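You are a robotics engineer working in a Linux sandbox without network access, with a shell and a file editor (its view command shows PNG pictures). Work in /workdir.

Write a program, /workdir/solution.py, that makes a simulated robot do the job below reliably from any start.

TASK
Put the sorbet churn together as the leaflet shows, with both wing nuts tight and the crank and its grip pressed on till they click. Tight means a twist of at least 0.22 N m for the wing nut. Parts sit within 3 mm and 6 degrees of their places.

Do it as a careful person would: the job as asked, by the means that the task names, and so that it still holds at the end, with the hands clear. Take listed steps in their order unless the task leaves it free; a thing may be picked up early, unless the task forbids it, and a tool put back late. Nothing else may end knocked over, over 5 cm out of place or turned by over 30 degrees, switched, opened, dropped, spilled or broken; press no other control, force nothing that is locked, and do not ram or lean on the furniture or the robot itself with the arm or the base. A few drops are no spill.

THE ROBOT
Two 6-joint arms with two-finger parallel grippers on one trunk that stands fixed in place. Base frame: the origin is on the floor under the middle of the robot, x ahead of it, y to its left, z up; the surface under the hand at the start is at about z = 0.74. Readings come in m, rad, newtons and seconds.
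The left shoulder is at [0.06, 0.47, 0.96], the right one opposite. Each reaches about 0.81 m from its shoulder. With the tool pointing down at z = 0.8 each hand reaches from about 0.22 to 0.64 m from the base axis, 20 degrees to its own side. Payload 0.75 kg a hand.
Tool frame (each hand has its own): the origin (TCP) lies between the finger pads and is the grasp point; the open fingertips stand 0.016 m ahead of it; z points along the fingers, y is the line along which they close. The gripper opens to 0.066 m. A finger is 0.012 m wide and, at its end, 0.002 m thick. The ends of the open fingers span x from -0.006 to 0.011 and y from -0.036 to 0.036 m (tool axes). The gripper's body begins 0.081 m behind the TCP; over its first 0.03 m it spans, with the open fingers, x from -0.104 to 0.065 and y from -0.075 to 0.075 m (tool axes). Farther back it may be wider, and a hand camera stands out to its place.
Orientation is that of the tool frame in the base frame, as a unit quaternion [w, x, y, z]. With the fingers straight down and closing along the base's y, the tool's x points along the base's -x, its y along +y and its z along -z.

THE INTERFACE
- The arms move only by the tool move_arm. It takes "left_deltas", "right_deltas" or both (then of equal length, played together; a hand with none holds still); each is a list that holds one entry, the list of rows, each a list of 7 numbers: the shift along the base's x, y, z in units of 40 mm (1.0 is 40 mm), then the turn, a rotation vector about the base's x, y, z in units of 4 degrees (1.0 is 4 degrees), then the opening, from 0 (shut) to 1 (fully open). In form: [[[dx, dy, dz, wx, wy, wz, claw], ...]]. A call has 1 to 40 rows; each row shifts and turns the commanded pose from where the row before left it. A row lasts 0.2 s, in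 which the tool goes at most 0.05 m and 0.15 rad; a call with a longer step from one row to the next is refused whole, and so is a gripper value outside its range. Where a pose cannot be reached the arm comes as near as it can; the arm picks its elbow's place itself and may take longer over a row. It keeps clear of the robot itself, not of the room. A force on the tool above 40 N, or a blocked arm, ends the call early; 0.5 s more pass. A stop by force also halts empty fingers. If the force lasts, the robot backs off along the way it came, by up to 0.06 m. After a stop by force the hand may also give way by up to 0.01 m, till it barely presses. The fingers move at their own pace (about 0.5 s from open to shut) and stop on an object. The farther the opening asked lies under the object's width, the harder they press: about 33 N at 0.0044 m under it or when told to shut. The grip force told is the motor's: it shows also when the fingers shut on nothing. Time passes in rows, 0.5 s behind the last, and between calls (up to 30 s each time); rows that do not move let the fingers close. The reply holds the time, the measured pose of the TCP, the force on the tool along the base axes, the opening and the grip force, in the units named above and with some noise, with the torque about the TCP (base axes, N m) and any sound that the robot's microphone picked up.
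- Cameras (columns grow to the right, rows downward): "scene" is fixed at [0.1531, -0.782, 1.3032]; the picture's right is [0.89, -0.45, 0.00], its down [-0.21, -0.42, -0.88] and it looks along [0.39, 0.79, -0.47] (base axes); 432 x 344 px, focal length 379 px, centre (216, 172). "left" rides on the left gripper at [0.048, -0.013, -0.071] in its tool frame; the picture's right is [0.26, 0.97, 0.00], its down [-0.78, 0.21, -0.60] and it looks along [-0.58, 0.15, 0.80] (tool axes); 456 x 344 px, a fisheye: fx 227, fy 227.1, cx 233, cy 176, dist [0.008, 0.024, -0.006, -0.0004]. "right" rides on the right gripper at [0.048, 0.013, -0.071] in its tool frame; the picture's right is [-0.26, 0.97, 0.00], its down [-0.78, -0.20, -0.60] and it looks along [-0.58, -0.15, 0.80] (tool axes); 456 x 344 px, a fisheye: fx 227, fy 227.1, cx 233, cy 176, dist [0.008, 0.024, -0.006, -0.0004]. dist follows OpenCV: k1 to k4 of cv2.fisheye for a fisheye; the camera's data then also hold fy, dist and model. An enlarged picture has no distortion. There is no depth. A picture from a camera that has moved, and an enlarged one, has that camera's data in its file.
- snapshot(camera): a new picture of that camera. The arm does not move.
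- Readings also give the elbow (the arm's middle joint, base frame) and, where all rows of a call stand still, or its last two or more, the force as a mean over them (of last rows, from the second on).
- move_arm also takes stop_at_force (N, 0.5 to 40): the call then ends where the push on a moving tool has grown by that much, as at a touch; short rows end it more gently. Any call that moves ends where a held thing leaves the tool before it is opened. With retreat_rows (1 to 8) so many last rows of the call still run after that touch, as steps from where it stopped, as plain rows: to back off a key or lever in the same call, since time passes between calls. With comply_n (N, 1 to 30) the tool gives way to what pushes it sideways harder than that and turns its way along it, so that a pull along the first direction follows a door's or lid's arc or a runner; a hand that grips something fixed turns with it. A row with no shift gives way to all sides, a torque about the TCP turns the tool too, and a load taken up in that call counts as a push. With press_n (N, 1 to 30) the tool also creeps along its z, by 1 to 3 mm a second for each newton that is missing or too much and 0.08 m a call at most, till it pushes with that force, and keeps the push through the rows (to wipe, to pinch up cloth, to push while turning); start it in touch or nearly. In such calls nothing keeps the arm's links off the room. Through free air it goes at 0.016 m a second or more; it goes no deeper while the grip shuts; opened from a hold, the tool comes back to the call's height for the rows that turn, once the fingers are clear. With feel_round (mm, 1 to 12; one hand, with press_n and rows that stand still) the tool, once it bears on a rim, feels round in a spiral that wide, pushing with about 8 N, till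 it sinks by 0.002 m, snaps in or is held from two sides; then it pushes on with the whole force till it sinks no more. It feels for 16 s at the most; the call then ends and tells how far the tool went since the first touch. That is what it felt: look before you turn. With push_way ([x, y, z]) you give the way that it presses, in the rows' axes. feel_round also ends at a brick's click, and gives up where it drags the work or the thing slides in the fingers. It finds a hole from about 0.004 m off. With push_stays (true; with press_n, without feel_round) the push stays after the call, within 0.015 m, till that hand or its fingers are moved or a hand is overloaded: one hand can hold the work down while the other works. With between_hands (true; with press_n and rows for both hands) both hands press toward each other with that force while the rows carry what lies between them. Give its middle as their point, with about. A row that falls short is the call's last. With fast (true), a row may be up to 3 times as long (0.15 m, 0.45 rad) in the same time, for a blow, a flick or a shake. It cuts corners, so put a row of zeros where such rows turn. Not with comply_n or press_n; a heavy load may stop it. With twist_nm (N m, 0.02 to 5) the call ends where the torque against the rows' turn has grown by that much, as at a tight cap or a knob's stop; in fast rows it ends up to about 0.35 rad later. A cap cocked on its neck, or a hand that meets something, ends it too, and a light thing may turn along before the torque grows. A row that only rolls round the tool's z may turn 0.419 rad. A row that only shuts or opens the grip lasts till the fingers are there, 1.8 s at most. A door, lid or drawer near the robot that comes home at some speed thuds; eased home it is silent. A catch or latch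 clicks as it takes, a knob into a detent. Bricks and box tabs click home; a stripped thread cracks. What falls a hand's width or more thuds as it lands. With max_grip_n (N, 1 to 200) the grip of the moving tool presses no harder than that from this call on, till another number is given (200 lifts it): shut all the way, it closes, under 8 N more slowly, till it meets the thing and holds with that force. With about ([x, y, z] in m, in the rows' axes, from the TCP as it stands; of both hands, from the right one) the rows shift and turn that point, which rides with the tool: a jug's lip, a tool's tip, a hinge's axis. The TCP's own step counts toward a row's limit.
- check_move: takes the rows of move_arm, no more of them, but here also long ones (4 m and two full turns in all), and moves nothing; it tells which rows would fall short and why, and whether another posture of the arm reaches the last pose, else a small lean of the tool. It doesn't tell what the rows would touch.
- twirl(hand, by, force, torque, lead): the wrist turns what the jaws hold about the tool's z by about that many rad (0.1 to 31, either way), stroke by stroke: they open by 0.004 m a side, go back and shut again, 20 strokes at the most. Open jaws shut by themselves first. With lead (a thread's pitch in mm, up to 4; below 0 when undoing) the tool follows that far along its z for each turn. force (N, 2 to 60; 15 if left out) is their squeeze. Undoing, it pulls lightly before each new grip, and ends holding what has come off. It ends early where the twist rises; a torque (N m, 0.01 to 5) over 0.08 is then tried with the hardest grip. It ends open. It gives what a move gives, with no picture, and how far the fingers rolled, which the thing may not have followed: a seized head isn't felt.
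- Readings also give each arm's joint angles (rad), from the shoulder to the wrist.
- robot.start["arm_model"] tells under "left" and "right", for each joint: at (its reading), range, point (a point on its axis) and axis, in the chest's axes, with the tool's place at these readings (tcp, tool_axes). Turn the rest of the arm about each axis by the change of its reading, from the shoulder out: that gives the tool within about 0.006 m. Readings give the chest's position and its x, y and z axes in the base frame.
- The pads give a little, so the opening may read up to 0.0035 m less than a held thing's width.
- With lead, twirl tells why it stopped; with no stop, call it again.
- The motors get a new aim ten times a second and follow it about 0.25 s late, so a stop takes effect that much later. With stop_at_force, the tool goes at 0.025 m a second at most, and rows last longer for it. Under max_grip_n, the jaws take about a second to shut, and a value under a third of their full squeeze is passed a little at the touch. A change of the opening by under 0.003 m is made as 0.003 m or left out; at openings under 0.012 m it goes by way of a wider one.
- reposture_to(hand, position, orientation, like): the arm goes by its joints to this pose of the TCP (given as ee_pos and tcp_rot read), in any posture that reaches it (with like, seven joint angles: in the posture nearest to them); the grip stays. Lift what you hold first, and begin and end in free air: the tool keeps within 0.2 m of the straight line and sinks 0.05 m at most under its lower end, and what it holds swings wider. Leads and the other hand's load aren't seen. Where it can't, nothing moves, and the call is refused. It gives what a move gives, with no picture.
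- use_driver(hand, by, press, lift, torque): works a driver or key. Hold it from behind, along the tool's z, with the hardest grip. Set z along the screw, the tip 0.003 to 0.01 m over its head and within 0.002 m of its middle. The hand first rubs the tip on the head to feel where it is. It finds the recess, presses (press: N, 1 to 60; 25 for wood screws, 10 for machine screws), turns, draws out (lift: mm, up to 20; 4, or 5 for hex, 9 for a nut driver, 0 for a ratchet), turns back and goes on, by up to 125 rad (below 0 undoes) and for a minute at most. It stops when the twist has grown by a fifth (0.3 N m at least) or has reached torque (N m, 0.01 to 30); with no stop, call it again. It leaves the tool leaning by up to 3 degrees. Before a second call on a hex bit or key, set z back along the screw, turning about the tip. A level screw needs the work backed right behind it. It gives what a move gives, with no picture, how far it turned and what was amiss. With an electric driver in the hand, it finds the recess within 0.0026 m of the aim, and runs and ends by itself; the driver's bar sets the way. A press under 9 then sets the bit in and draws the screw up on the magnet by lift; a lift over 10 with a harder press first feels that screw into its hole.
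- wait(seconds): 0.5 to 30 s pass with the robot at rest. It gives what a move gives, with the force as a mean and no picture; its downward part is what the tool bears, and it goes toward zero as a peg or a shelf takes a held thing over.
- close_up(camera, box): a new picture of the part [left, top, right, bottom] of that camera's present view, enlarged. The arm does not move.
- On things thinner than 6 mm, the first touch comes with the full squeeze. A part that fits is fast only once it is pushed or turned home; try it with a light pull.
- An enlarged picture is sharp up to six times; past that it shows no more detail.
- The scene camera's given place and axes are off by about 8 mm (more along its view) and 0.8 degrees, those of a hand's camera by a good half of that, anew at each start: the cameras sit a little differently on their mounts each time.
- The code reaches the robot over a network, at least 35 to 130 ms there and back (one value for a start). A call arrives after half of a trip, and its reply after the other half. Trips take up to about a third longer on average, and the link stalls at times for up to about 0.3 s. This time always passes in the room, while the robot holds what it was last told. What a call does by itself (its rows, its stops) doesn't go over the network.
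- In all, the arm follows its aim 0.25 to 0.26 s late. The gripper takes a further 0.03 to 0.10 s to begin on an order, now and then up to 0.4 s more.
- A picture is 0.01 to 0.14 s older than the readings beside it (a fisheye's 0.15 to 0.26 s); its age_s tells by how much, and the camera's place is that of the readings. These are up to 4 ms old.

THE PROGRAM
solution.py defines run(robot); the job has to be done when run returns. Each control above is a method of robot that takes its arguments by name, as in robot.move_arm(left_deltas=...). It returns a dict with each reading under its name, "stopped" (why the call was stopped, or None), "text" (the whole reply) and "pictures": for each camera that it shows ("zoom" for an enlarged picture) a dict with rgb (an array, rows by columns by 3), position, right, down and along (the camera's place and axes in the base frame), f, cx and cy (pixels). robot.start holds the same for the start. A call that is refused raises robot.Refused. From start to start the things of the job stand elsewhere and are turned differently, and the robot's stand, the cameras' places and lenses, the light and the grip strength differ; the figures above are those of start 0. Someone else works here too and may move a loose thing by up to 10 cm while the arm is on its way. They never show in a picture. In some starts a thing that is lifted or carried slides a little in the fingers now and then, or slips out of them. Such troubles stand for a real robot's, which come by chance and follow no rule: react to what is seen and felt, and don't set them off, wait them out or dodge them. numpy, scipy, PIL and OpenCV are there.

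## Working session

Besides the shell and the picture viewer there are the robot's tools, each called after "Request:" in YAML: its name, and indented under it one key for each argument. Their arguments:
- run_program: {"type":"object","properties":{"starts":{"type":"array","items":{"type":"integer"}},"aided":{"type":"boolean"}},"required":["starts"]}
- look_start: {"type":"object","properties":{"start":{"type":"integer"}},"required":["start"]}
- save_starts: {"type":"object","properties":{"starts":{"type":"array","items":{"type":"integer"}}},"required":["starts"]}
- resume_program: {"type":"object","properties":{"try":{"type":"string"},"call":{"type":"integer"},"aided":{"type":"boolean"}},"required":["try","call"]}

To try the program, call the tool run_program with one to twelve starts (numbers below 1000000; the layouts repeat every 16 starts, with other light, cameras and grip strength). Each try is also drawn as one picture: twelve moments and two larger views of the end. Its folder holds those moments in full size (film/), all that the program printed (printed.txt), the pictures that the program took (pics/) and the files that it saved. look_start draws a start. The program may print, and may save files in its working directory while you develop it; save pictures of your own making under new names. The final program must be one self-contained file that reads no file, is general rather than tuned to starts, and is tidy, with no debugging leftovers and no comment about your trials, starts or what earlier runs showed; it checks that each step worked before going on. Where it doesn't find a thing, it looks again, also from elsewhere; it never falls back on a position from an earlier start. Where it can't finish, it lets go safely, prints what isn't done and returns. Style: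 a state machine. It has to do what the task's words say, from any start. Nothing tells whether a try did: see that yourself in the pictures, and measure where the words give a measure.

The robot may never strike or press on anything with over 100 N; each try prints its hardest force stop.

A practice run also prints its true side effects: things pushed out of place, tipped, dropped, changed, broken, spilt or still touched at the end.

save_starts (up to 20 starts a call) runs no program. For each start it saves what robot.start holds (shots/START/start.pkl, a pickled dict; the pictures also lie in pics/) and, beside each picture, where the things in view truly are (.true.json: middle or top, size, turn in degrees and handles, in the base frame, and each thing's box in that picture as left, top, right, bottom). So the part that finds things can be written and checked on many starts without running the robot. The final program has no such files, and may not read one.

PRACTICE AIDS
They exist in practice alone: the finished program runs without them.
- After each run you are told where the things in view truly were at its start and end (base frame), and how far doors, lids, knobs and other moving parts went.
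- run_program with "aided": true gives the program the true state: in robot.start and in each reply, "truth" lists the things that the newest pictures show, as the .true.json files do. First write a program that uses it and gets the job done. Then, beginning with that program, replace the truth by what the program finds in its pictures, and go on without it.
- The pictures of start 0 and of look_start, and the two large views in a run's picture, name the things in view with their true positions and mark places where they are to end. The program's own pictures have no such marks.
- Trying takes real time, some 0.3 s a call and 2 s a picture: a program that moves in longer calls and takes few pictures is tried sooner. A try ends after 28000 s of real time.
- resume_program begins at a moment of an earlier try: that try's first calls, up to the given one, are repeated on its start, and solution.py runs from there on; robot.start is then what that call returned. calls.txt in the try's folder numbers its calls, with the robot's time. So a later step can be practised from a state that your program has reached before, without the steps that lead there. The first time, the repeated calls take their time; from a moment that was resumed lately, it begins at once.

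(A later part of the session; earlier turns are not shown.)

```bash
cd /workdir; cat src/h_churn.py
```

```text
# ---------------------------------------------------------------------------------------------------- assembly

Seat = collections.namedtuple('Seat', 'on z entry stations steady guide', defaults=((), None))
# For each part: what it sits on and how high (mm); the height over that seat at which it enters something, those by
# which it goes on down and those at which the hand steadies it; and the loose part over which it slides.
SEATS = {'can': Seat('tub', 18, 130, (118, 98, 55, 25, 14, 8, 3), (3,)),
         'pack': Seat('tub', 18, 130, (115, 96, 55, 20, 9, 3.5), (3.5,)),
         'dasher': Seat('can', 4, 130, (122, 116, 110, 103, 90, 55, 25, 14, 5), (116, 14)),
         'lid': Seat('can', 120, 82, (75, 66, 56, 35, 14, 10, 4), guide='dasher'),
         'bridge': Seat('tub', 172, 48, (40, 32, 27, 20, 10, 3)),
         'bush': Seat('bridge', 2, 48, (41, 32, 23, 13, 4), guide='dasher'),
         'nut': Seat('bridge', 12, 14, (16, 11)),
         'crank': Seat('dasher', 182.5, 16, (18, 10), guide='dasher'),
         'grip': Seat('crank', 9, 27, (29, 21, 14), guide='crank')}
# These have room to stand beside their places; so far off may their feet be (mm, degrees) when they are deep in the tub.
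ROOMY = {'can': (1.5, 1.5, 1, .3, .3, 2), 'pack': (1, 1, 1, .45, .45, 2)}
CLEAR, RELATIVE = 16 * MM, (3, 3, 3, .4, .4, .8)
WING_ROOM, LOOSE, LOST_MOTION, TIGHT = 52 * MM, 25.5 * MM, 41 * DEG, .4
TOPS = {'crank': (16.5, 13), 'grip': (55, 2)}  # where fingertips press on a part, and how far apart (mm)
LIGHT_PUSH = {'press_n': 3, 'push_way': [0, 0, -1]}


class Misgrasp(Trouble):
    """A part cannot be brought to its place as it is held."""


class Churn(Handler):
    """Fits the parts into the tub. The idle hand's camera watches from the side."""

    def __init__(self, robot):
        super().__init__(robot)
        self.posts = {}

    def base(self, name, tub):
        """The pose of the part of that name in the churn: as measured, or as it is to be in a tub at that pose."""
        if name == 'tub':
            return tub
        part, seat = self.named(name)[0], SEATS[name]
        return part.pose if part.fitted else raised(self.base(seat.on, tub), seat.z * MM)

    def seats(self, part, tub):
        """The free places for a part in the churn."""
        name = part.name
        below = self.base(SEATS[name].on, tub)
        axis = (below if name == 'crank' else upright(below)) @ shift(z=SEATS[name].z * MM)
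        spins = turn('z', np.arange(0, 2 * np.pi / len(part.kind.alike) - .01, 15 * DEG))
        if name == 'pack':
            places = axis @ turn('z', np.arange(45, 360, 90) * DEG) @ shift(CAP)
        elif name == 'nut':
            places = np.concatenate([axis @ shift(*stud) @ spins for stud in STUDS])
        elif name == 'crank':
            places = axis @ turn('z', both(np.pi / 2))
        elif name == 'bridge':
            places = axis[None]
        else:
            places = axis @ shift(PIN * (name == 'grip')) @ spins
        taken = [other.pose for other in self.standing(part) if other.name == name and self.inside(other)]
        return np.array([place for place in places if all(norm((place - other)[:2, 3]) > .04 for other in taken)])

    def like_seats(self, part):
        return (self.seats(part, self.tub.pose)[:, None] @ part.kind.alike).reshape(-1, 4, 4)

    def nearest_seat(self, part, pose):
        seats = self.like_seats(part)
        return seats[norm(offset(seats, pose[None]) * (1, 1, 1, .05, .05, .05)).argmin()]

    def seated(self, part):
        """The pose of a part if it stands in its nearest seat, turned as it is."""
        return frame(flat(part.pose)[:3, :3], self.nearest_seat(part, part.pose)[:3, 3])

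    def likely(self, part):
        """Two rounds of poses that a part in the churn may have: as noted or seated; then higher or turned."""
        seat, leaning = self.seated(part), part.name == 'dasher' and not self.named('lid')[0].fitted
        leans = turn('x', np.array((0, -2.5, 2.5, -4.5, 4.5) if leaning else (0,)) * DEG)
        heights = np.array([0, *(height for height in SEATS[part.name].stations if height < 45 and not part.fitted)]) * MM
        period = 360 / len(part.kind.alike) if part.name in ('dasher', 'nut', 'crank') else 1
        spins = turn('z', np.arange(0, period, 12) * DEG)
        if part.name == 'bridge':
            spins = np.concatenate([shift(*stud) @ turn('z', np.arange(-9, 10, 3) * DEG) @ shift(*-stud) for stud in STUDS])
        return [part.pose, *seat @ leans], (raised(seat, heights)[:, None] @ spins).reshape(-1, 4, 4)

    def lift(self, part):
        """How far a part is lifted straight up when it is taken."""
        return SEATS[part.name].entry * MM + CLEAR if self.inside(part) else NECK + .02 if part.kind.swings else HOVER

    def plan(self, part, early=False):
        """The next move of a part; an early one only takes it out of the tub's way."""
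        room = stop_room = goal_room = self.room(part)
        tub = self.tub.pose
        if early:
            tub = self.tub_goal()
            stop_room, goal_room = Room(self.arms, room.heights, self.ghosts()), Room(self.arms, self.ground, self.ghosts(0))
        return cheapest_move(part, self.lift(part), self.seats(part, tub), SEATS[part.name].entry * MM + CLEAR,
                             lambda: self.stops(part), (room, stop_room, goal_room), early)

    def watch(self, arm):
        """Takes the idle arm to where its camera sees the churn from the side."""
        tub, q = self.posts.get(arm.hand, (None, None))
        if tub is None or norm((tub - self.tub.pose)[:3, 3]) > .02:
            target, side = move(self.tub.pose, (0, 0, .18)), np.array([-.2, -SIDE[arm.hand], .7])
            tall = Room(self.arms, self.room().heights, [move(self.tub.pose, lattice(both(130), both(130), (290, 300), 4))])
            q, stray = tall.vantages(arm, target, .42, side, .15, self.rng)
            q = q[(stray + .3 * norm(q[:, 3:] - (0, 1, 0))).argmin()]
            self.posts[arm.hand] = self.tub.pose, q
        if abs(arm.q - q).max() > .06:
            self.travel(arm, q)

    def hover(self, arm, tool):
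        """Brings one hand to a pose over the churn, and the other to where it watches."""
        other = self.other(arm)
        if SIDE[arm.hand] * (arm.tool - tool)[1, 3] > .08:
            self.park(other)
        else:
            self.watch(other)
        self.travel(arm, inverse(arm.hand, tool))
        self.watch(other)

    def views(self, points, part, pose):
        """Both cameras' pictures of the points, each tied to the churn by what it shows of it beside a part at pose."""
        built, whole = self.built(part)
        near = move(self.tub.pose, whole.points)
        away = norm(near - points.mean(0))
        near, pictures = near[away < away.min() + .06], []
        for arm in self.arms.values():
            picture, other, best = arm.look(np.r_[points, near]), self.other(arm), None
            picture.fingers += fingers(other.tool, other.gap) + [(BODY, other.tool)]
            for coarse in (3 * MM, 6 * MM):
                fit = Fit(whole, self.tub.pose, doubt(self.tub.pose, RELATIVE, frame(p=near.mean(0))), [picture],
                          self.others(part, *built) + [(part.shape, pose)], coarse)
                if abs(offset(self.tub.pose, fit.pose)[5]) < 1.5 * DEG and fit.quality > (best.quality if best else .25):
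                    best = fit
                if fit.quality > .4:
                    break
            if best:
                picture.anchor(self.tub.pose, best)
                pictures.append(picture)
        if not pictures:
            raise Lost(self.tub)
        return pictures

    def gauge_load(self, arm, deep=False):
        """Measures the held part against the churn, and anew what it is to slide over; tells whether it was seen."""
        load, tool = arm.load, arm.tool
        part, guess = load.part, tool @ load.pose
        pictures = self.views(move(guess, part.shape.points), part, guess)
        if deep:
            pose = self.measure(part, [[guess]], ROOMY[part.name], pictures)
        else:
            pose = self.measure(part, load.guesses(tool, SWINGS[:7]), (2, 2, 2, 2, 3, 3), pictures, tool)
        if pose is None:
            return False
        load.pose = inv(tool) @ pose
        for guide in self.named(SEATS[part.name].guide):
            self.gauge_guide(guide, pictures)
        return True

    def gauge_guide(self, guide, pictures):
        """Measures what a part is to slide over. The dasher's shaft may be hidden; it stands in the middle of the bush."""
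        bush, shaft = self.named('bush')[0], guide.name == 'dasher'
        tilt = .15 if shaft and bush.fitted else 1
        if shaft and bush.fitted:
            guide.put(frame(flat(guide.pose)[:3, :3], (*bush.pose[:2, 3], guide.pose[2, 3])))
        pose = self.measure(guide, self.likely(guide), (.5, .5, .5, tilt, tilt, 2), pictures, least=.22 if shaft else None)
        if pose is not None:
            guide.put(pose)
        elif not shaft:
            raise Lost(guide)

    def height(self, arm, goal):
        """How far the held part is over a pose."""
        return (arm.tool @ arm.load.pose - goal)[2, 3]

    def way_in(self, part, goal):
        """The poses by which a part goes down to its seat. The first is just over where it enters.

        The lid and the bush first follow the dasher's shaft, which may lean, and then draw it to the middle.
        """
        seat = SEATS[part.name]
        poses = raised(goal, np.array([seat.entry + 5, *seat.stations]) * MM)
        if part.name in ('lid', 'bush'):
            shaft = self.named('dasher')[0].pose
            poses[:4, :2, 3] = move(shaft, np.outer(poses[:4, 2, 3] - shaft[2, 3], UP))[:, :2]
        return poses

    def line_up(self, arm, goal):
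        """Brings the held part, by sight, to just over where it enters. Returns its seat as last measured."""
        load = arm.load
        self.hover(arm, raised(self.way_in(load.part, goal)[0] @ inv(load.pose), CLEAR))
        if load.part.name == 'nut':
            for angle in np.array(both(2.9)) * (1 if arm.wrist() > 0 else -1):
                arm.spin(angle)
        for height in (5 * MM, 0, 0):
            before = load.pose
            if not self.gauge_load(arm):
                raise Trouble(f'the {load.part.name} does not sit in the fingers as it should')
            goal = self.nearest_seat(load.part, goal)
            pose = self.way_in(load.part, goal)[0]
            arm.settle(raised(pose @ inv(load.pose), height), load.pose[:3, 3], (1 if height else .5) * MM)
            if not height and norm(offset(before, load.pose) * (1, 1, 1, .05, .05, .05)) < 1.2 * MM:
                break
        return goal

    def sink(self, arm, pose, slack=3 * MM):
        """Lets the held part down to a pose; where it bears on a rim, it feels round for the hole."""
        arm.line(pose @ inv(arm.load.pose))
        for _ in range(2):
            height = self.height(arm, pose)
            if height > slack and arm.force[2] < 12:
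                arm.line(raised(pose @ inv(arm.load.pose), max(height - 5 * MM, 0)))
        if self.height(arm, pose) > slack:
            arm.press(10, feel_round=4)
            arm.ease()
        if self.height(arm, pose) > slack:
            raise Trouble(f'the {arm.load.part.name} does not go in')

    def best_seat(self, arm, holds):
        """The seat that the hand reaches best, and with which of the poses that the part may have in it; or None."""
        part = arm.load.part
        goals = self.like_seats(part)
        tools = (goals[:, None] @ inv(holds)).reshape(-1, 4, 4)
        room, rise = self.room(), SEATS[part.name].entry * MM + CLEAR
        costs = np.minimum(room.cost(arm.hand, tools, arm.load.width + OPENING, rise),
                           3 + room.cost(arm.hand, raised(tools, 6 * MM), arm.load.width + OPENING / 2, rise - 6 * MM, 0))
        k = costs.argmin()
        return (goals[k // len(holds)], holds[k % len(holds)]) if costs[k] < np.inf else None

    def choose_seat(self, arm):
        """The seat for the held part. A hanging part is left to swing anew till the hand can lean as it has to.

        It stops short of hanging upright by about as much as it did before: so the hand leans farther by that.
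        """
        load = arm.load
        for extra in (6, 9, 0, 12, None):
            choice = self.best_seat(arm, load.pose[None])
            if choice:
                return choice[0]
            choice = load.part.kind.swings and extra is not None and self.best_seat(arm, load.swung(range(-90, 91, 5)))
            if not choice:
                raise Misgrasp(f'the {load.part.name} cannot be brought to its place as it is held')
            tool = raised(choice[0] @ inv(choice[1]), SEATS[load.part.name].entry * MM + CLEAR)
            lean = np.clip(slant((arm.tool @ load.pose)[:3, 2]) + extra * DEG, 12 * DEG, 36 * DEG) * np.sign(tool[2, 0])
            self.hover(arm, tool @ shift(z=.012) @ turn('y', lean) @ shift(z=-.012))
            self.dangle(arm)
            self.feel(arm)

    def catch_studs(self, arm, goal):
        """Lets the bridge a little way onto both studs. Where it tips on top of one, it is lifted and lined up anew."""
        load = arm.load
        self.gauge_load(arm)
        for _ in range(4):
            arm.settle(raised(goal, 29 * MM) @ inv(load.pose), load.pose[:3, 3], .4 * MM)
            self.sink(arm, raised(goal, 21 * MM))
            if self.gauge_load(arm) and move(arm.tool @ load.pose, STUDS)[:, 2].max() < goal[2, 3] + 24.5 * MM:
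                return
        raise Trouble('the bridge does not go onto both studs')

    def insert(self, arm, goal):
        """Lines the held part up and lets it down into its seat, or to where its fastening begins."""
        load, seat, goal, arm.heard = arm.load, SEATS[arm.load.part.name], self.line_up(arm, goal), ''
        for station, pose in zip(seat.stations, self.way_in(load.part, goal)[1:]):
            if self.height(arm, pose) > 0:
                self.sink(arm, pose)
            if station in seat.steady:
                if load.part.name in ROOMY:
                    self.gauge_load(arm, deep=True)
                arm.settle(pose @ inv(load.pose), load.pose[:3, 3], .7 * MM)
            if (load.part.name, station) == ('bridge', 32):
                self.catch_studs(arm, goal)
        if load.part.name in ('dasher', 'lid', 'bridge', 'bush'):
            arm.line(goal @ inv(load.pose))

    def adjust(self, arm, part, grasp, width):
        """Lifts a part just off the tub's floor, and shifts it by as much as it stands beside its place."""
        miss = self.miss(part) * (1, 1, 0, 0, 0, 1)
        part.shifts += 1
        self.take(arm, part, grasp, width)
        tool = nudged(part.pose, -miss) @ inv(arm.load.pose)
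        arm.rise(13 * MM)
        arm.line(raised(tool, 8 * MM))
        arm.settle(raised(tool, 3.5 * MM), arm.load.pose[:3, 3], .45 * MM)

    # ---- fastening

    @staticmethod
    def start_nut(arm):
        """Presses the held nut on its thread, turns it in and lets go."""
        arm.press(3)
        arm.roll(min(Q_HIGH[5] - arm.wrist(), np.pi), .3, twist_nm=.15, **LIGHT_PUSH)
        arm.unload()
        arm.ease()
        arm.grip(WING_ROOM)

    @staticmethod
    def nut_grasp(arm, nut, way):
        """The tool's pose on a nut from which the wrist can roll farthest that way."""
        tools = raised(upright(nut.pose), 3 * MM) @ nut.kind.alike @ nut.kind.grasps[0]
        rolls = way * arm.wrist(tools)
        return tools[np.where(rolls > Q_LOW[5], rolls, np.inf).argmin()]

    def sight_nut(self, arm, nut):
        self.sight(arm, nut, (2, 2, 2, .5, .5, 10), range(15, 180, 15))

    def stroke(self, arm, nut, angle, step, twist, pushing=False):
        """Turns a nut on its stud, and tells whether the twist came to that much.

        Unless they are to push it on its thread, the fingers stay loose and drive its wings: so they do not drag the tub.
        """
        tool = self.nut_grasp(arm, nut, np.sign(angle))
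        back = arm.wrist(tool) - arm.wrist()
        arm.settle(tool @ turn('z', -back), close=2 * MM)
        arm.spin(back)
        arm.settle(tool, close=1.2 * MM)
        arm.grip(0 if pushing else LOOSE)
        before = arm.wrist()
        angle = np.clip(before + angle, Q_LOW[5], Q_HIGH[5]) - before
        stopped = arm.roll(angle, step, twist_nm=twist, **LIGHT_PUSH if pushing else {})['stopped']
        turned = arm.wrist() - before
        nut.put(nut.pose @ turn('z', (0 if pushing else np.clip(turned, *both(LOST_MOTION))) - turned))
        if pushing or stopped:
            arm.ease()
        arm.grip(WING_ROOM)
        if pushing or stopped:
            arm.rise(10 * MM)
        self.sight_nut(arm, nut)
        return 'torque' in (stopped or '')

    def screw(self, arm, nut):
        """Runs a nut down, stroke by stroke, and tightens it. One that binds on the way is turned back."""
        if norm(arm.tool[:3, 3] - nut.middle) > .025:
            arm.claw, tool = WING_ROOM / OPEN, self.nut_grasp(arm, nut, 1)
            self.hover(arm, raised(tool, HOVER))
            arm.reach(raised(tool, .025))
        self.sight_nut(arm, nut)
        top = nut.pose[2, 3]
        for count in range(24):
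            idle = count > 2 and top - nut.pose[2, 3] < .8 * MM < self.miss(nut)[2] - 3 * MM
            if self.stroke(arm, nut, 6, .3, .12, idle):
                if self.miss(nut)[2] > 4 * MM:
                    for _ in range(2):
                        self.stroke(arm, nut, -6, .3, .5)
                elif self.stroke(arm, nut, 1.95, .05, TIGHT):
                    return
        raise Trouble('the nut does not get tight')

    @staticmethod
    def click(arm):
        """Presses down, harder and harder, and tells whether that was heard to click. It stops if the fingers slide."""
        top = None
        for force in (7, 13, 18, 22, 26, 29):
            arm.press(force)
            top = top or arm.tool[2, 3]
            if arm.clicked or top - arm.tool[2, 3] > 9 * MM:
                break
        arm.ease()
        return arm.clicked

    def push_home(self, part):
        """Presses on the top of a part that is on its seat, with the fingertips; tells whether it clicks."""
        height, gap = TOPS[part.name]
        tools = np.array([part.pose @ turn('z', a) @ pinch for a in np.arange(4) * np.pi / 2
                          for pinch, _ in pinches((0, 0, height), 0, (0,), (0, 8), 17)])
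        costs = np.array([self.room(part).cost(hand, tools, gap * MM, HOVER) for hand in HANDS])
        if costs.min() == np.inf:
            raise Trouble(f'no hand reaches the top of the {part.name}')
        arm, grasp = self.use(HANDS[costs.min(1).argmin()]), inv(part.pose) @ tools[costs.min(0).argmin()]
        self.travel(arm, inverse(arm.hand, raised(part.pose @ grasp, .04)))
        self.sight(arm, part)
        arm.grip(gap * MM)
        arm.reach(raised(part.pose @ grasp, .015))
        arm.settle(raised(part.pose @ grasp, 3 * MM), close=.8 * MM)
        arm.heard = ''
        clicked = self.click(arm)
        arm.rise(HOVER)
        arm.grip(OPEN)
        return clicked

    def askew(self, crank):
        """The turn that sets the crank across the bridge, with its pin toward the right arm."""
        near = heading(SHOULDER['right'] - crank.pose[:3, 3])
        return wrap(near + wrap(heading(self.tub.pose[:, 1]) - near, np.pi) - heading(crank.pose[:, 0]))

    def square_crank(self, crank):
        """Takes the crank by its hub and turns it across the bridge, as far as a hand can."""
        angle, width = self.askew(crank), crank.kind.widths[0]
        turns = turn('z', np.linspace(0, angle, int(abs(angle) / (4 * DEG)) + 2))
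        grip, room, ways = self.named('grip')[0], self.room(crank, *self.named('dasher')), []
        for hand, grasp in itertools.product(HANDS, crank.kind.grasps[crank.kind.fitting]):
            tools = upright(crank.pose) @ turns @ grasp
            costs, q = room.cost(hand, tools, width + OPENING, HOVER), inverse(hand, tools)
            done = int(np.cumprod((costs < np.inf) & (abs(np.diff(q, axis=0, prepend=q[:1])).max(1) < .3)).sum())
            if done > 1:
                ways.append((.1 * (len(turns) - done) + costs[:done].max(), hand, grasp, turns[:done]))
        if not ways:
            raise Trouble('no hand can turn the crank')
        _, hand, grasp, turns = min(ways, key=lambda way: way[0])
        arm, on_crank = self.use(hand), inv(crank.pose) @ grip.pose
        self.take(arm, crank, grasp, width)
        axis = frame(p=move(arm.tool, arm.load.pose[:3, 3]))
        arm.follow(inverse(hand, axis @ turns @ inv(axis) @ arm.tool), .08)
        self.release(arm)
        if grip.fast:
            grip.put(crank.pose @ on_crank)
        arm.grip(OPEN)
        self.find_tub(arm)
        self.watch(self.other(arm))

    # ---- checking and recovering

    def miss(self, part):
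        """The step from the nearest seat to a part."""
        return offset(self.nearest_seat(part, part.pose), part.pose)

    def look_down(self, point, direction=None):
        """Takes the right hand's camera over a point of the churn, and the left one's to its side."""
        self.watch(self.arms['left'])
        self.aim(self.arms['right'], point, .25, direction)

    def check(self, part):
        """Measures a part that has been let go in the churn. Of a pack only the top shows; it is taken to stand upright."""
        if part.name == 'pack':
            part.put(upright(part.pose))
            self.look_down(move(part.pose, (0, 0, .12)))
        pictures = self.views(move(part.pose, part.shape.points), part, part.pose)
        tilt = {'pack': .05, 'dasher': 3}.get(part.name, 1.5)
        pose = self.measure(part, self.likely(part), (2, 2, 2, tilt, tilt, 3), pictures)
        if pose is None:
            raise Lost(part)
        part.put(pose)
        if part.name == 'grip' and part.fast:
            crank = self.named('crank')[0]
            crank.put(crank.pose @ turn('z', heading(move(inv(crank.pose), pose[:3, 3]))))

    def sits(self, part):
        """Whether a part is in its place. The dasher leans till the lid holds it."""
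        miss, allowed = self.miss(part), min(1.6 + .25 * part.shifts, 2.6) if part.name in ROOMY else 4
        return (norm(miss[:2]) < allowed * MM and abs(miss[2]) < 3 * MM
                and norm(miss[3:5]) < (6.5 if part.name == 'dasher' else 4) * DEG
                and (part.name != 'pack' or abs(miss[5]) < 4.5 * DEG))

    def needs_shifting(self, part):
        """Whether a part stands on the tub's floor, so near to its place that a small shift brings it there."""
        miss = self.miss(part)
        return (part.name in ROOMY and part.shifts < 6 and norm(miss[:2]) < 8 * MM and abs(miss[2]) < 3 * MM
                and norm(miss[3:5]) < 2 * DEG)

    def is_started(self, part):
        """Whether a part that has to be fastened is on its stud, shaft or pin."""
        miss = self.miss(part)
        return norm(miss[:2]) < 4 * MM and miss[2] < (SEATS[part.name].entry - 4) * MM and norm(miss[3:5]) < 12 * DEG

    def back_out(self, arm):
        """Lifts a hand, and what it holds, clear of what is round it."""
        if arm.load:
            arm.load.part.put(arm.tool @ arm.load.pose)
            lowest = arm.load.part.skin[:, 2].min()
            top = self.room().grown[2][Room.cell(arm.load.part.skin)].max()
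            if lowest < top:
                arm.rise(top - lowest + 5 * MM)
            return
        if arm.claw == 0:
            arm.grip(arm.spread)
        if self.room().over(move(arm.tool, hand_points(arm.gap)), 2).min() < .02:
            arm.rise(HOVER)

    def find_in_churn(self, part):
        """Looks for a part in its nearest seat and over it; tells whether it is there."""
        last = part.pose
        part.put(self.seated(part))
        self.look_down(part.middle, np.array([-.3, -.4, 1]))
        try:
            self.check(part)
        except Lost:
            part.put(last)
        return part.pose is not last

    def find_again(self, part):
        """Looks for a part that is not where it was: in its seat if it may be there, else round about."""
        if part is self.tub or norm((part.pose - self.seated(part))[:2, 3]) < .04:
            self.find_tub(self.use('left' if self.arms['right'].load else 'right'))
            if part is self.tub or self.find_in_churn(part) or part.fast or part.fitted:
                return
        near = part.middle * (1, 1, 0) + UP * TABLE
        part.put(None)
        self.search(near)
```

```bash
cd /workdir; cat src/g_hands.py src/f_bench.py
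```

```text
# ---------------------------------------------------------------------------------------------------- handling

NEARLY, IN_HAND = (4, 4, 1.5, .5, .5, 5), (1.5, 1, 1.5, 2, 4, 3)
SWINGS = sorted(range(-35, 36, 5), key=abs)
AXLE, SPARE = .07, 14 * MM


class Load:
    """A part in a hand: its pose in the tool's frame and its width between the fingers."""

    def __init__(self, part, pose, width):
        self.part, self.pose, self.width = part, pose, width

    def fills(self, gap):
        return max(self.width - 4.5 * MM, .5 * MM) < gap < self.width + 2.5 * MM

    def swung(self, degrees):
        """The poses that the part has if it pivots between the finger pads."""
        return shift(z=.012) @ turn('y', np.array(degrees) * DEG) @ shift(z=-.012) @ self.pose

    def guesses(self, tool, swings):
        """Two rounds of poses that the part may have; one that hangs by a round shaft may also have twisted."""
        twists = turn('z', np.array((0, -11, 11) if self.part.kind.swings else (0,)) * DEG)
        poses = (tool @ self.swung(swings))[:, None] @ twists
        return poses[0], poses[1:].reshape(-1, 4, 4)


class Handler(Bench):
    """Picks parts up, sets them down and draws the tub over the table."""

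    def __init__(self, robot):
        super().__init__(robot)
        self.reserved = np.zeros((0, 3))

    def measure(self, part, rounds, spread, pictures, about=None, least=None):
        """The pose of a part in pictures, or None. The guesses are tried round by round, till one fits well."""
        fits, least = [], LEAST_QUALITY[part.name] if least is None else least
        for guesses in rounds:
            fits += [Fit(part.shape, guess, doubt(guess, spread, about), pictures, self.others(part)) for guess in guesses]
            best = max(fits, key=lambda fit: fit.quality)
            if best.quality > least + .1:
                break
        return best.pose if best.quality > least else None

    def sight(self, arm, part, spread=NEARLY, spins=()):
        """Measures a standing part with one camera. A part that has been hard to take may show less clearly."""
        picture = arm.look(move(part.pose, part.shape.points) + self.rng.uniform(-.01, .01, part.shape.points.shape))
        pose = self.measure(part, ([part.pose], part.pose @ turn('z', np.array(spins) * DEG)), spread, [picture],
                            least=LEAST_QUALITY[part.name] - .035 * min(len(part.failed[1:]), 3))
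        if pose is None:
            raise Lost(part)
        part.put(pose)

    def take(self, arm, part, grasp, width):
        """Shuts the fingers on a part, after a last look at it."""
        arm.spread = width + OPENING
        arm.claw = min(arm.spread / OPEN, 1.)
        self.travel(arm, inverse(arm.hand, backed(part.pose @ grasp, HOVER)))
        part.failed.append((arm.hand, part.pose @ grasp))
        self.sight(arm, part)
        tool = part.pose @ grasp
        tool = nudged(tool, np.r_[0, 0, 0, np.cross(tool[:3, 1], unit(tool[:3, 1] * (1, 1, 0)))])
        tool = raised(tool, max(part.skin[:, 2].min() + 2 * MM - move(tool, FINGER_POINTS)[:, 2].min(), 0))
        for height in (.035, .018, .007):
            arm.reach(raised(tool, height))
        arm.settle(tool, close=.9 * MM)
        if norm(arm.miss(tool)[:3] * (1, 1, .7)) > 4 * MM:
            raise Trouble(f'the fingers did not get to the {part.name}')
        if arm.force[2] > 10:
            arm.ease()
        arm.grip(0)
        uncentred = offset(np.eye(4), inv(arm.tool) @ tool) * (1, 0, 1, 0, 1, 0)
        load = Load(part, nudged(np.eye(4), uncentred) @ inv(tool) @ part.pose, width)
        if not load.fills(arm.gap):
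            raise Trouble(f'the fingers did not get the {part.name}')
        part.failed.pop()
        arm.load = load

    def pick(self, arm, part, grasp, width, lift):
        self.take(arm, part, grasp, width)
        arm.rise(lift)
        if part.kind.swings:
            self.dangle(arm)
        self.feel(arm)

    @staticmethod
    def dangle(arm):
        """Slackens the grip by degrees, so that the part swings nearly upright, and tightens it again."""
        for squeeze in (18, 12, 8, 6, 4, 200):
            arm.play(np.array([arm.aim] * 5), max_grip_n=squeeze)
        arm.load.pose = max(arm.load.swung(range(-180, 180)), key=lambda pose: (arm.tool @ pose)[2, 2])

    def feel(self, arm):
        """Measures how a part sits in the fingers, with that hand's camera."""
        load, tool = arm.load, arm.tool
        picture = arm.look(move(tool @ load.swung((-10, 10)), load.part.shape.points).reshape(-1, 3))
        pose = self.measure(load.part, load.guesses(tool, SWINGS), IN_HAND, [picture], tool @ shift(z=.012))
        if pose is not None:
            load.pose = inv(tool) @ pose

    def release(self, arm):
        """Opens the fingers and lifts them off."""
        arm.unload()
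        arm.grip(arm.spread)
        arm.rise(HOVER)

    def set_down(self, arm, pose):
        part = arm.load.part
        self.travel(arm, inverse(arm.hand, raised(pose @ inv(arm.load.pose), HOVER)))
        self.feel(arm)
        tool = pose @ inv(arm.load.pose)
        for height in (.025, .007):
            arm.reach(raised(tool, height))
        arm.line(raised(tool, -3 * MM))
        self.release(arm)
        part.put(pose)
        self.sight(arm, part)

    def put_back(self, arm):
        """Sets the held part down wherever the hand can."""
        load = arm.load
        places, waste = self.stops(load.part)
        poses = (places[:, None] @ load.part.kind.alike).reshape(-1, 4, 4)
        costs = self.room().cost(arm.hand, poses @ inv(load.pose), load.width + OPENING, HOVER)
        if costs.min(initial=np.inf) == np.inf:
            raise Trouble(f'there is no place to set the {load.part.name} down')
        self.set_down(arm, poses[(costs + np.repeat(waste, len(load.part.kind.alike))).argmin()])

    def lower(self, arm):
        """Lowers the held part straight down till it bears on something, and lets go."""
        for _ in range(5):
            arm.press(3)
        self.release(arm)

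    def stops(self, part):
        """Free places on the table for a part, and a cost for each that favours leaving wide spaces whole."""
        empty = self.bare & (self.room(part).heights < TABLE + MM) & (self.from_reserved(part) > .012)
        free = cv2.distanceTransform(np.uint8(empty), cv2.DIST_L2, 5) * Room.STEP
        reach = np.min([norm(Room.PLACES - shoulder[:2]) for shoulder in SHOULDER.values()], 0)
        poses = []
        for rest in part.kind.usual + [np.eye(4)] * (part.name == 'grip'):
            outline = thinned(move(rest, part.shape.points) * (1, 1, 0), .008)
            cells = (free > np.ptp(outline, axis=0)[:2].min() / 2 + SPARE) & (reach > .27) & (reach < .68)
            spots = shift(*Room.PLACES[::2, ::2][cells[::2, ::2]].T, TABLE)
            for yaw in np.arange(0, 2 * np.pi if len(part.kind.yaws(rest)) > 1 else .1, np.pi / 6):
                fitting = spots[free.flat[Room.cell(move(spots @ turn('z', yaw), outline))].min(-1) > SPARE]
                while len(fitting):
                    spot = fitting[(free + .05 * reach).flat[Room.cell(fitting[:, :2, 3])].argmin()]
                    poses.append(spot @ turn('z', yaw) @ rest)
                    fitting = fitting[norm((fitting - spot)[:, :2, 3]) > .07]
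        poses = np.array(poses).reshape(-1, 4, 4)
        return poses, 8 * np.minimum(free.flat[Room.cell(move(poses, part.shape.middle))], .1)

    # ---- the tub

    def tub_goal(self):
        """Where both arms reach into the tub, and the right hand stands upright over both studs."""
        x = max(self.front + .095, .38)
        reach = min(.5 + (x - .38) / 2, .53)
        way = np.array([x - SHOULDER['right'][0], 0])
        way[1] = np.sqrt(reach ** 2 - way[0] ** 2)
        now = heading(self.tub.pose[:, 0])
        return shift(*SHOULDER['right'][:2] + way, TABLE) @ turn('z', now + wrap(heading(way) + np.pi / 2 - now, np.pi))

    def tub_is_handy(self):
        studs = move(self.tub.pose, STUDS)
        miss = offset(self.tub.pose, self.tub_goal())
        return norm(studs[:, :2] - SHOULDER['right'][:2]).max() < .547 and norm(miss[:2]) < .025 and miss[0] < .015

    def ghosts(self, slack=.012):
        """The tub's skin at the places round its goal where it may come to stand."""
        skin = move(self.tub_goal() @ inv(self.tub.pose), self.tub.skin)
        return [skin + (x, y, 0) for x, y in itertools.product(both(slack), repeat=2)]

    def hemmed_in(self):
        """The parts that no hand could take once the tub stands at its goal."""
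        room = Room(self.arms, self.ground, self.ghosts())
        return [part for part in self.standing(self.tub)
                if grasp_costs(room, part.kind, part.pose[None], HOVER)[0].min() == np.inf]

    def tub_way(self, grip, goal):
        """The poses by which the tub, led by a point of its rim, comes to its goal: it trails like a cart."""
        axle = shift(*-AXLE * unit(grip[:2])) @ turn('z', heading(grip))
        start, end = self.tub.pose @ axle, goal @ axle
        way, first = end[:2, 3] - start[:2, 3], heading(start[:, 0])
        course = first + wrap(heading(way) - first) if norm(way) > .012 else first
        marks = np.array([(*start[:2, 3], first), (*start[:2, 3], course), (*end[:2, 3], course),
                          (*end[:2, 3], course + wrap(heading(end[:, 0]) - course))])
        length = np.r_[0, np.cumsum(norm(np.diff(marks, axis=0) * (1, 1, .16)) + 1e-9)]
        x, y, yaw = (np.interp(np.linspace(0, length[-1], 40), length, column) for column in marks.T)
        return shift(x, y, TABLE) @ turn('z', yaw) @ inv(axle), length[-1] / 39

    def plan_draw(self):
        """The hand, the grasp and the tub's poses of the pull that brings it nearest to its goal."""
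        tub, goal, plans = self.tub, self.tub_goal(), []
        room = Room(self.arms, self.ground, [tub.skin])
        grasps = (tub.kind.alike[:, None] @ tub.kind.grasps).reshape(-1, 4, 4)
        for hand in HANDS:
            costs = room.cost(hand, tub.pose @ grasps, tub.kind.widths[0] + OPENING, HOVER)
            for grasp, cost in zip(grasps[costs < np.inf], costs[costs < np.inf]):
                poses, step = self.tub_way(grasp[:3, 3], goal)
                q = inverse(hand, poses @ grasp)
                good = within(q, .08) & (q[:, 4] > .3) & within(inverse(hand, raised(poses @ grasp, HOVER)), .03)
                done = int(np.cumprod(good & (abs(np.diff(q, axis=0, prepend=q[:1])).max(1) < .2)).sum())
                if done > 3:
                    left = norm(offset(poses[done - 1], goal) * (1, 1, 1, 0, 0, .1))
                    stretch = max(1.2 - q[:done, 2].min(), 0)
                    plans.append((left + .35 * step * done + .004 * cost + .12 * stretch, hand, grasp, poses[:done]))
        if not plans:
            raise Trouble('no hand can draw the tub')
        return min(plans, key=lambda plan: plan[0])[1:]

    def reserve(self, grasp, poses):
        """Notes the space that the tub and the hand that draws it pass through."""
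        goal = self.tub_goal()
        sweep = np.r_[poses, [nudged(poses[-1], k * offset(poses[-1], goal)) for k in np.linspace(0, 1, 20)]]
        tub = thinned(move(inv(self.tub.pose), self.tub.skin), 6 * MM)
        tub[:, 2] = np.where(norm(tub[:, :2]) < .1, 0, .095)
        tools = np.r_[poses @ grasp, backed(poses[[0, -1]] @ grasp, HOVER)]
        self.reserved = np.r_[move(sweep, tub).reshape(-1, 3), move(tools, hand_points(.03)).reshape(-1, 3)]

    def from_reserved(self, part):
        """How far each cell lies from the reserved space, as far as that is low enough to matter to a part."""
        outside = np.ones(Room.CELLS, np.uint8)
        outside.flat[Room.cell(self.reserved[self.reserved[:, 2] < part.skin[:, 2].max() + .015])] = 0
        return cv2.distanceTransform(outside, cv2.DIST_L2, 5) * Room.STEP

    def in_the_way(self):
        return [part for part in self.standing(self.tub)
                if not part.fitted and self.from_reserved(part).flat[Room.cell(part.skin)].min() < SPARE]

    def crowding(self, parts):
        """Reserves the space round some parts, and returns the others that stand in it."""
        self.reserved = np.concatenate([part.middle * (1, 1, 0) + lattice(both(50), both(50), (0, 0), 4) for part in parts])
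        return [part for part in self.in_the_way() if part not in parts]

    def draw(self, hand, grasp, poses):
        """Draws the tub along in short steps, lifting a little so that it does not tip."""
        arm, tub = self.use(hand), self.tub
        self.take(arm, tub, grasp, tub.kind.widths[0])
        marks, lift, stops = list(poses @ grasp), .016, 0
        for _ in range(110):
            step = arm.miss(marks[0]) * (1, 1, 0, 0, 0, 1)
            length = norm(step * (1, 1, 1, .1, .1, .1))
            if length < (.014 if len(marks) > 1 else .006):
                marks.pop(0)
            else:
                try:
                    arm.line(raised(arm.tool, lift) if lift else nudged(arm.tool, step * min(1, .014 / length)), .033)
                    lift = 0
                except Stop:
                    lift, stops = .016 + SAG, stops + 1
            if not marks or stops > 4:
                break
        arm.relax()
        self.release(arm)
        tub.put(flat(tub.pose))
        self.find_tub(arm)

    def find_tub(self, arm):
        """Measures the tub anew; what stands in it has gone along."""
        (built, whole), before = self.built(), self.tub.pose
        riders = [part for part in self.standing() if part in built or self.inside(part)]
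        for distance, x, y in ((.32, -.4, -.4), (.42, -.1, -.7), (.36, -.7, -.1)):
            self.aim(arm, move(before, whole.middle), distance, np.array([x, y * SIDE[arm.hand], 1]))
            if arm.claw < 1 and not arm.load:
                arm.grip(OPEN)
            picture = arm.look()
            pose = self.spot_tub(whole, picture, ON_TABLE)
            if pose is not None:
                fit = Fit(whole, pose, doubt(pose, ON_TABLE), [picture, arm.look(move(pose, whole.points))], self.others(*built))
                if fit.quality > LEAST_QUALITY['tub']:
                    for part in riders:
                        part.put(fit.pose @ inv(before) @ part.pose)
                    return
        raise Lost(self.tub)


# ------------------------------------------------------------------------------------------------------- bench

ON_TABLE = (8, 8, .7, .2, .2, 10)
LEAST_QUALITY = {'tub': .3, 'can': .36, 'pack': .28, 'dasher': .32, 'lid': .38, 'bridge': .38, 'bush': .36, 'nut': .38,
                 'crank': .3, 'grip': .32}
POSTS = np.array(list(itertools.product((-120, -111, -102, 102, 111, 120), range(-12, 13, 4), [166]))) * MM
WHOLE_TABLE = (.1, -.72), (.92, .62)
OVERVIEW = {'right': ((.3, -.05), (.3, -.25), (.3, -.47), (.5, -.45), (.68, -.52), (.68, -.33), (.5, -.25), (.64, -.15)),
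            'left': ((.33, .12), (.55, .2), (.55, .42), (.33, .38))}


class Lost(Trouble):
    """A part is not where it was."""

    def __init__(self, part):
        super().__init__(f'the {part.name} is not where it was')
        self.part = part


class Bench:
    """The arms, the table and the parts on it, with the skills of moving about and finding things."""

    def __init__(self, robot):
        self.rng = np.random.default_rng(0)
        self.arms = {hand: Arm(robot, hand) for hand in HANDS}
        self.parts = [Part(name) for name in ('tub', 'pack', 'pack', 'pack', 'pack', 'can', 'lid', 'bridge', 'dasher',
                                              'crank', 'grip', 'bush', 'nut', 'nut')]
        self.tub = self.parts[0]
        self.bare, self.front, self.surveyed = None, .18, False
        self.ground = self.with_robot(TABLE + np.where(Room.PLACES[..., 0] > .6, .27, .21))

    @staticmethod
    def with_robot(heights):
        places = Room.PLACES
        heights = np.where(places[..., 0] < PLATE[0] - .01, np.maximum(heights, PLATE[1] - .01), heights)
        heights = np.where((places[..., 0] < .1) & (abs(places[..., 1]) < .25), 1.6, heights)
        for shoulder in SHOULDER.values():
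            heights = np.where(norm(places - shoulder[:2]) < .09, shoulder[2] + .03, heights)
        return np.float32(heights)

    def named(self, name):
        return [part for part in self.parts if part.name == name]

    def standing(self, *but):
        """The parts whose place is known and that are in no hand."""
        held = [arm.load.part for arm in self.arms.values() if arm.load]
        return [part for part in self.parts if part.pose is not None and part not in (*but, *held)]

    def inside(self, part):
        """Whether a part stands in or on the tub."""
        return norm((part.pose - self.tub.pose)[:2, 3]) < .135 and part.skin[:, 2].min() > TABLE + .012

    def others(self, *but):
        """The (shape, pose) of all that may hide something."""
        return [(part.shape, part.pose) for part in self.standing(*but)] + [
            (arm.load.part.shape, arm.tool @ arm.load.pose) for arm in self.arms.values()
            if arm.load and arm.load.part not in but]

    def built(self, *but):
        """The tub and the parts that are fitted in it, and their shape as a whole."""
        parts, back = [part for part in self.standing(*but) if part.fitted or part is self.tub], inv(self.tub.pose)
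        return parts, Shape([(colour, *(piece.moved(back @ part.pose) for piece in pieces))
                             for part in parts for colour, *pieces in part.shape.solids], 1.5 * MM)

    def room(self, *but, shared=False):
        return Room(self.arms, self.ground, [part.skin for part in self.standing(*but)], shared)

    # ---- moving

    def travel(self, arm, q, may_ask=True):
        """Goes to joint angles by a clear way. If there is none, the other arm makes room, and then this one rises."""
        points = hand_points(arm.gap)
        if arm.load:
            points = np.r_[points, move(arm.load.pose, thinned(arm.load.part.shape.points, .01))]
        for attempt in range(1 - may_ask, 4):
            path = self.room(shared=True).route(arm.hand, arm.q, q, points, self.rng)
            if path is not None:
                arm.follow(path, .15 if arm.load else .19)
                return arm.is_free()
            if attempt == 0:
                self.park(self.other(arm))
            elif attempt < 3:
                arm.rise(.04)
        raise Trouble(f'the {arm.hand} arm has no clear way')

    def park(self, arm):
        """Takes an arm up and out of the other's way."""
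        q = inverse(arm.hand, shift(.2, -.68 * SIDE[arm.hand], 1.14) @ turn('z', -SIDE[arm.hand]) @ DOWN)
        if abs(arm.q - q)[:3].max() > .1:
            self.travel(arm, q, False)

    def other(self, arm):
        return self.arms[HANDS[1 - HANDS.index(arm.hand)]]

    def use(self, hand, point=None):
        """An arm, with the other out of its way: parked, unless it is far from the point where this one works."""
        other = self.other(self.arms[hand])
        if point is None or norm((other.tool[:3, 3] - point)[:2]) < .3 or SIDE[hand] * (point[1] - other.tool[1, 3]) > 0:
            self.park(other)
        return self.arms[hand]

    def nearest(self, point):
        return self.use('left' if point[1] > .06 else 'right')

    def aim(self, arm, target, distance, direction=None, cone=.35):
        """Brings a camera to look at the target, by default from as nearly over it as the arm likes."""
        inward = (SHOULDER[arm.hand] - target) * (1, 1, 0)
        direction = UP + unit(inward) * max(norm(inward) - .5, 0) / .3 if direction is None else direction
        q, stray = self.room(shared=True).vantages(arm, target, distance, direction, cone, self.rng)
        self.travel(arm, q[(stray + .5 * norm((q - arm.q) * (1, 1, 1, 1, 1, .7))).argmin()])

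    # ---- calibrating and finding

    def calibrate(self):
        """Finds the tub, and learns each arm's errors from views of it."""
        sightings, pictures = {arm.calibration: [] for arm in self.arms.values()}, []
        for part in self.parts:
            part.put(None)
        for calibration in sightings:
            calibration.set(np.zeros(12))
        for hand in HANDS:
            arm = self.use(hand)
            inward = np.array([-.45, -.4 * SIDE[hand], 1])
            for y in (0, -.15, .15, -.3, .3):
                if self.tub.pose is None:
                    self.aim(arm, np.array([.52, y, TABLE + .1]), .42, inward)
                    self.sight_tub(arm, sightings)
            if self.tub.pose is None:
                raise Trouble('the tub is not to be seen')
            q, stray = self.room(shared=True).vantages(arm, self.tub.middle, .32, inward, .8, self.rng)
            q = q[stray < max(1.5, np.quantile(stray, .3))]
            q = q[spread_out(q * (1, 1, 1, 1, 1, .6), 7, norm(q - arm.q).argmin())]
            for posture in sorted(q, key=lambda posture: posture[5] * np.sign(-arm.q[5] + 1e-9)):
                self.travel(arm, posture)
                self.sight_tub(arm, sightings)
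            if len(sightings[arm.calibration]) < 4:
                raise Trouble(f'the {hand} arm could not be calibrated')
            pictures += [(arm, picture) for picture in self.overview(arm)]
        for arm, picture in pictures:
            arm.repose(picture, *picture.taken).slack = doubt(picture.pose, (.7, .7, .7, .1, .1, .1))
        return [picture for _, picture in pictures]

    def spot_tub(self, shape, picture, spread):
        """The tub's rough pose in a picture, or None. Much of it looks alike at any turn, but not its green posts."""
        def best(guesses):
            fits = [Fit(shape, guess, doubt(guess, spread), [picture], coarse=6 * MM, fine=MM) for guess in guesses]
            return max(fits, key=lambda fit: fit.quality + .15 * green(fit.pose)).pose

        def green(poses):
            return picture.has('green', move(poses, POSTS)).mean(-1)

        known = [] if self.tub.pose is None else [flat(self.tub.pose)]
        low, high = known[0][:2, 3] + np.array([[-.22], [.22]]) if known else ((.25, -.4), (.85, .4))
        found = Chart([picture], low, high).find(shape, np.eye(4), np.arange(0, np.pi, 7.5 * DEG), 1)
        guesses = known + [frame(p=k * (picture.eye - pose[:3, 3])) @ pose for _, pose in found for k in (0, -.1, .1)]
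        if not guesses:
            return None
        poses = best(guesses) @ turn('z', np.arange(0, np.pi, 9 * DEG))
        pose = best(poses[np.argsort(-green(poses))[:5]])
        poses = best(pose @ turn('z', np.array((0, -9, 9)) * DEG)) @ self.tub.kind.alike
        return max(poses, key=lambda pose: sum(pose[:3, 0] @ old[:3, 0] for old in known)) if green(poses[0]) > .3 else None

    def sight_tub(self, arm, sightings):
        tub, picture, wide = self.tub, arm.look(), (10, 10, 10, 3, 3, 5)
        pose = self.spot_tub(tub.shape, picture, wide)
        if pose is None or tub.pose is not None and pose[:3, 0] @ tub.pose[:3, 0] < .9:
            return
        fit = Fit(tub.shape, pose, doubt(pose, wide), [picture, arm.look(move(pose, tub.shape.points))], coarse=1.5 * MM)
        if fit.quality > LEAST_QUALITY['tub'] + .08:
            axes = np.kron(np.eye(2), picture.pose[:3, :3])
            spread = axes.T @ (fit.covariance + doubt(fit.pose, (.5, .5, .5, .1, .1, .1), picture.pose)) @ axes
            sightings[arm.calibration].append(
                (arm.read, inv(picture.pose) @ fit.pose, np.linalg.cholesky(np.linalg.inv(spread)).T))
            tub.put(calibrate(sightings, flat(fit.pose if tub.pose is None else tub.pose)))

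    def overview(self, arm):
        pictures = []
        for place in OVERVIEW[arm.hand]:
            self.aim(arm, np.array([*place, TABLE]), .36)
            pictures.append(arm.look())
        return pictures

    def survey(self, pictures):
        """Maps the table, finds all parts on it, and takes whatever else stands there for an obstacle."""
        chart = Chart(pictures, *WHOLE_TABLE)
        cells = ((Room.PLACES - chart.low) / chart.STEP)[..., ::-1]
        bare = cv2.remap(np.uint8(chart.bare()), np.float32(cells), None, cv2.INTER_NEAREST)
        bare = cv2.morphologyEx(bare, cv2.MORPH_OPEN, np.ones((3, 3)))
        x, y = np.moveaxis(Room.PLACES, -1, 0)
        self.bare = bare > 0
        self.hunt(chart, usual=True)
        self.search()
        footprints = np.concatenate([part.skin for part in self.standing()])
        self.front = chart.front(footprints[:, 0].min())
        self.bare &= x > self.front
        i, j = np.unravel_index(Room.cell(footprints), Room.CELLS)
        among = cv2.fillConvexPoly(np.zeros(Room.CELLS, np.uint8), cv2.convexHull(np.int32(np.c_[j, i])), 1) > 0
        unknown = np.uint8(~self.bare & ~among & (x > self.front) & (y < footprints[:, 1].max() + .1))
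        for operation, size in ((cv2.MORPH_OPEN, 3), (cv2.MORPH_CLOSE, 11), (cv2.MORPH_OPEN, 10)):
            unknown = cv2.morphologyEx(unknown, operation, np.ones((size, size))) * ~among
        depth = cv2.distanceTransform(unknown, cv2.DIST_L2, 3) * Room.STEP
        self.bare = (self.bare | among) & (y < footprints[:, 1].max() + .02)
        self.ground = self.with_robot(TABLE - 2 * MM + unknown * np.minimum(.02 + 1.6 * depth, .27))
        self.surveyed = True

    def missing(self):
        return [part for part in self.parts if part.pose is None]

    def search(self, near=None):
        """Looks for the missing parts: round a place first, then over the whole table, each time from elsewhere."""
        for whole in (False, False, True, True)[2 * (near is None):]:
            if not self.missing():
                return
            if whole:
                pictures = [picture for hand in HANDS for picture in self.overview(self.use(hand))]
            else:
                arm, pictures = self.nearest(near), []
                for _ in range(3):
                    self.aim(arm, near + (*self.rng.uniform(-.08, .08, 2), 0), .34)
                    pictures.append(arm.look())
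            chart = Chart(pictures, *(WHOLE_TABLE if whole else (near[:2] - .26, near[:2] + .26)))
            for usual in (True, False):
                self.hunt(chart, usual)
        if self.missing():
            raise Trouble(f'the {self.missing()[0].name} is not to be found')

    def hunt(self, chart, usual):
        """Looks in a chart for the missing parts, resting in their usual ways or in others."""
        cells = Room.cell(chart.places())
        from_table = cv2.distanceTransform(np.uint8(~self.bare), cv2.DIST_L2, 3).flat[cells] * Room.STEP
        for kind in dict.fromkeys(part.kind for part in self.missing()):
            wanted = [part for part in self.missing() if part.kind is kind]
            rests = kind.usual if usual else kind.rests[len(kind.usual):]
            taken = Room(self.arms, 0 * self.ground, [part.skin for part in self.standing()]).grown[0][cells] > TABLE
            allowed = ~taken & (from_table < kind.shape.radius) & (chart.places()[..., 0] > self.front - .01)
            found = sorted((candidate for rest in rests
                            for candidate in chart.find(kind.shape, rest, kind.yaws(rest), len(wanted) + 3, allowed)),
                           key=lambda candidate: -candidate[0])
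            tried = []
            for place in (move(pose, kind.shape.middle) for _, pose in found):
                if wanted and len(tried) < len(wanted) + 4 and all(norm(place - other) > .025 for other in tried):
                    tried.append(place)
                    fit = self.confirm(kind, place, chart.pictures)
                    known = [part.middle for part in self.standing() if part.kind is kind]
                    if fit and all(norm(move(fit.pose, kind.shape.middle) - other) > .018 for other in known):
                        wanted.pop().put(fit.pose)

    def confirm(self, kind, place, pictures):
        """The fit of a part near a place, if it is there: a small part is looked at from close by."""
        size = kind.shape.radius
        if size < .058:
            arm = self.nearest(place)
            self.aim(arm, place, .27)
            pictures = [arm.look(place + lattice(*[both(size / MM)] * 2, both(10), 30))]
        else:
            pictures = sorted((p for p in pictures if p.shows(place[None])[0]), key=lambda p: slant(p.eye - place))[:4]
        chart, fits = Chart(pictures, place[:2] - size - .04, place[:2] + size + .04), []
        near = norm(chart.places() - place[:2]) < .03
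        for k, rest in enumerate(kind.rests):
            for _, pose in chart.find(kind.shape, rest, kind.yaws(rest), 1, near):
                spot = frame(p=(pose @ inv(rest))[:3, 3])
                for guess in (pose, spot @ turn('z', np.pi) @ inv(spot) @ pose)[:1 + (abs(rest[2, 2]) < .9)]:
                    fit = Fit(kind.shape, guess, doubt(guess, ON_TABLE), pictures, self.others())
                    fits.append((fit.quality * (1 if k < len(kind.usual) else .8), fit))
        quality, fit = max(fits, key=lambda pair: pair[0], default=(0, None))
        return fit if quality > LEAST_QUALITY[kind.name] else None
```

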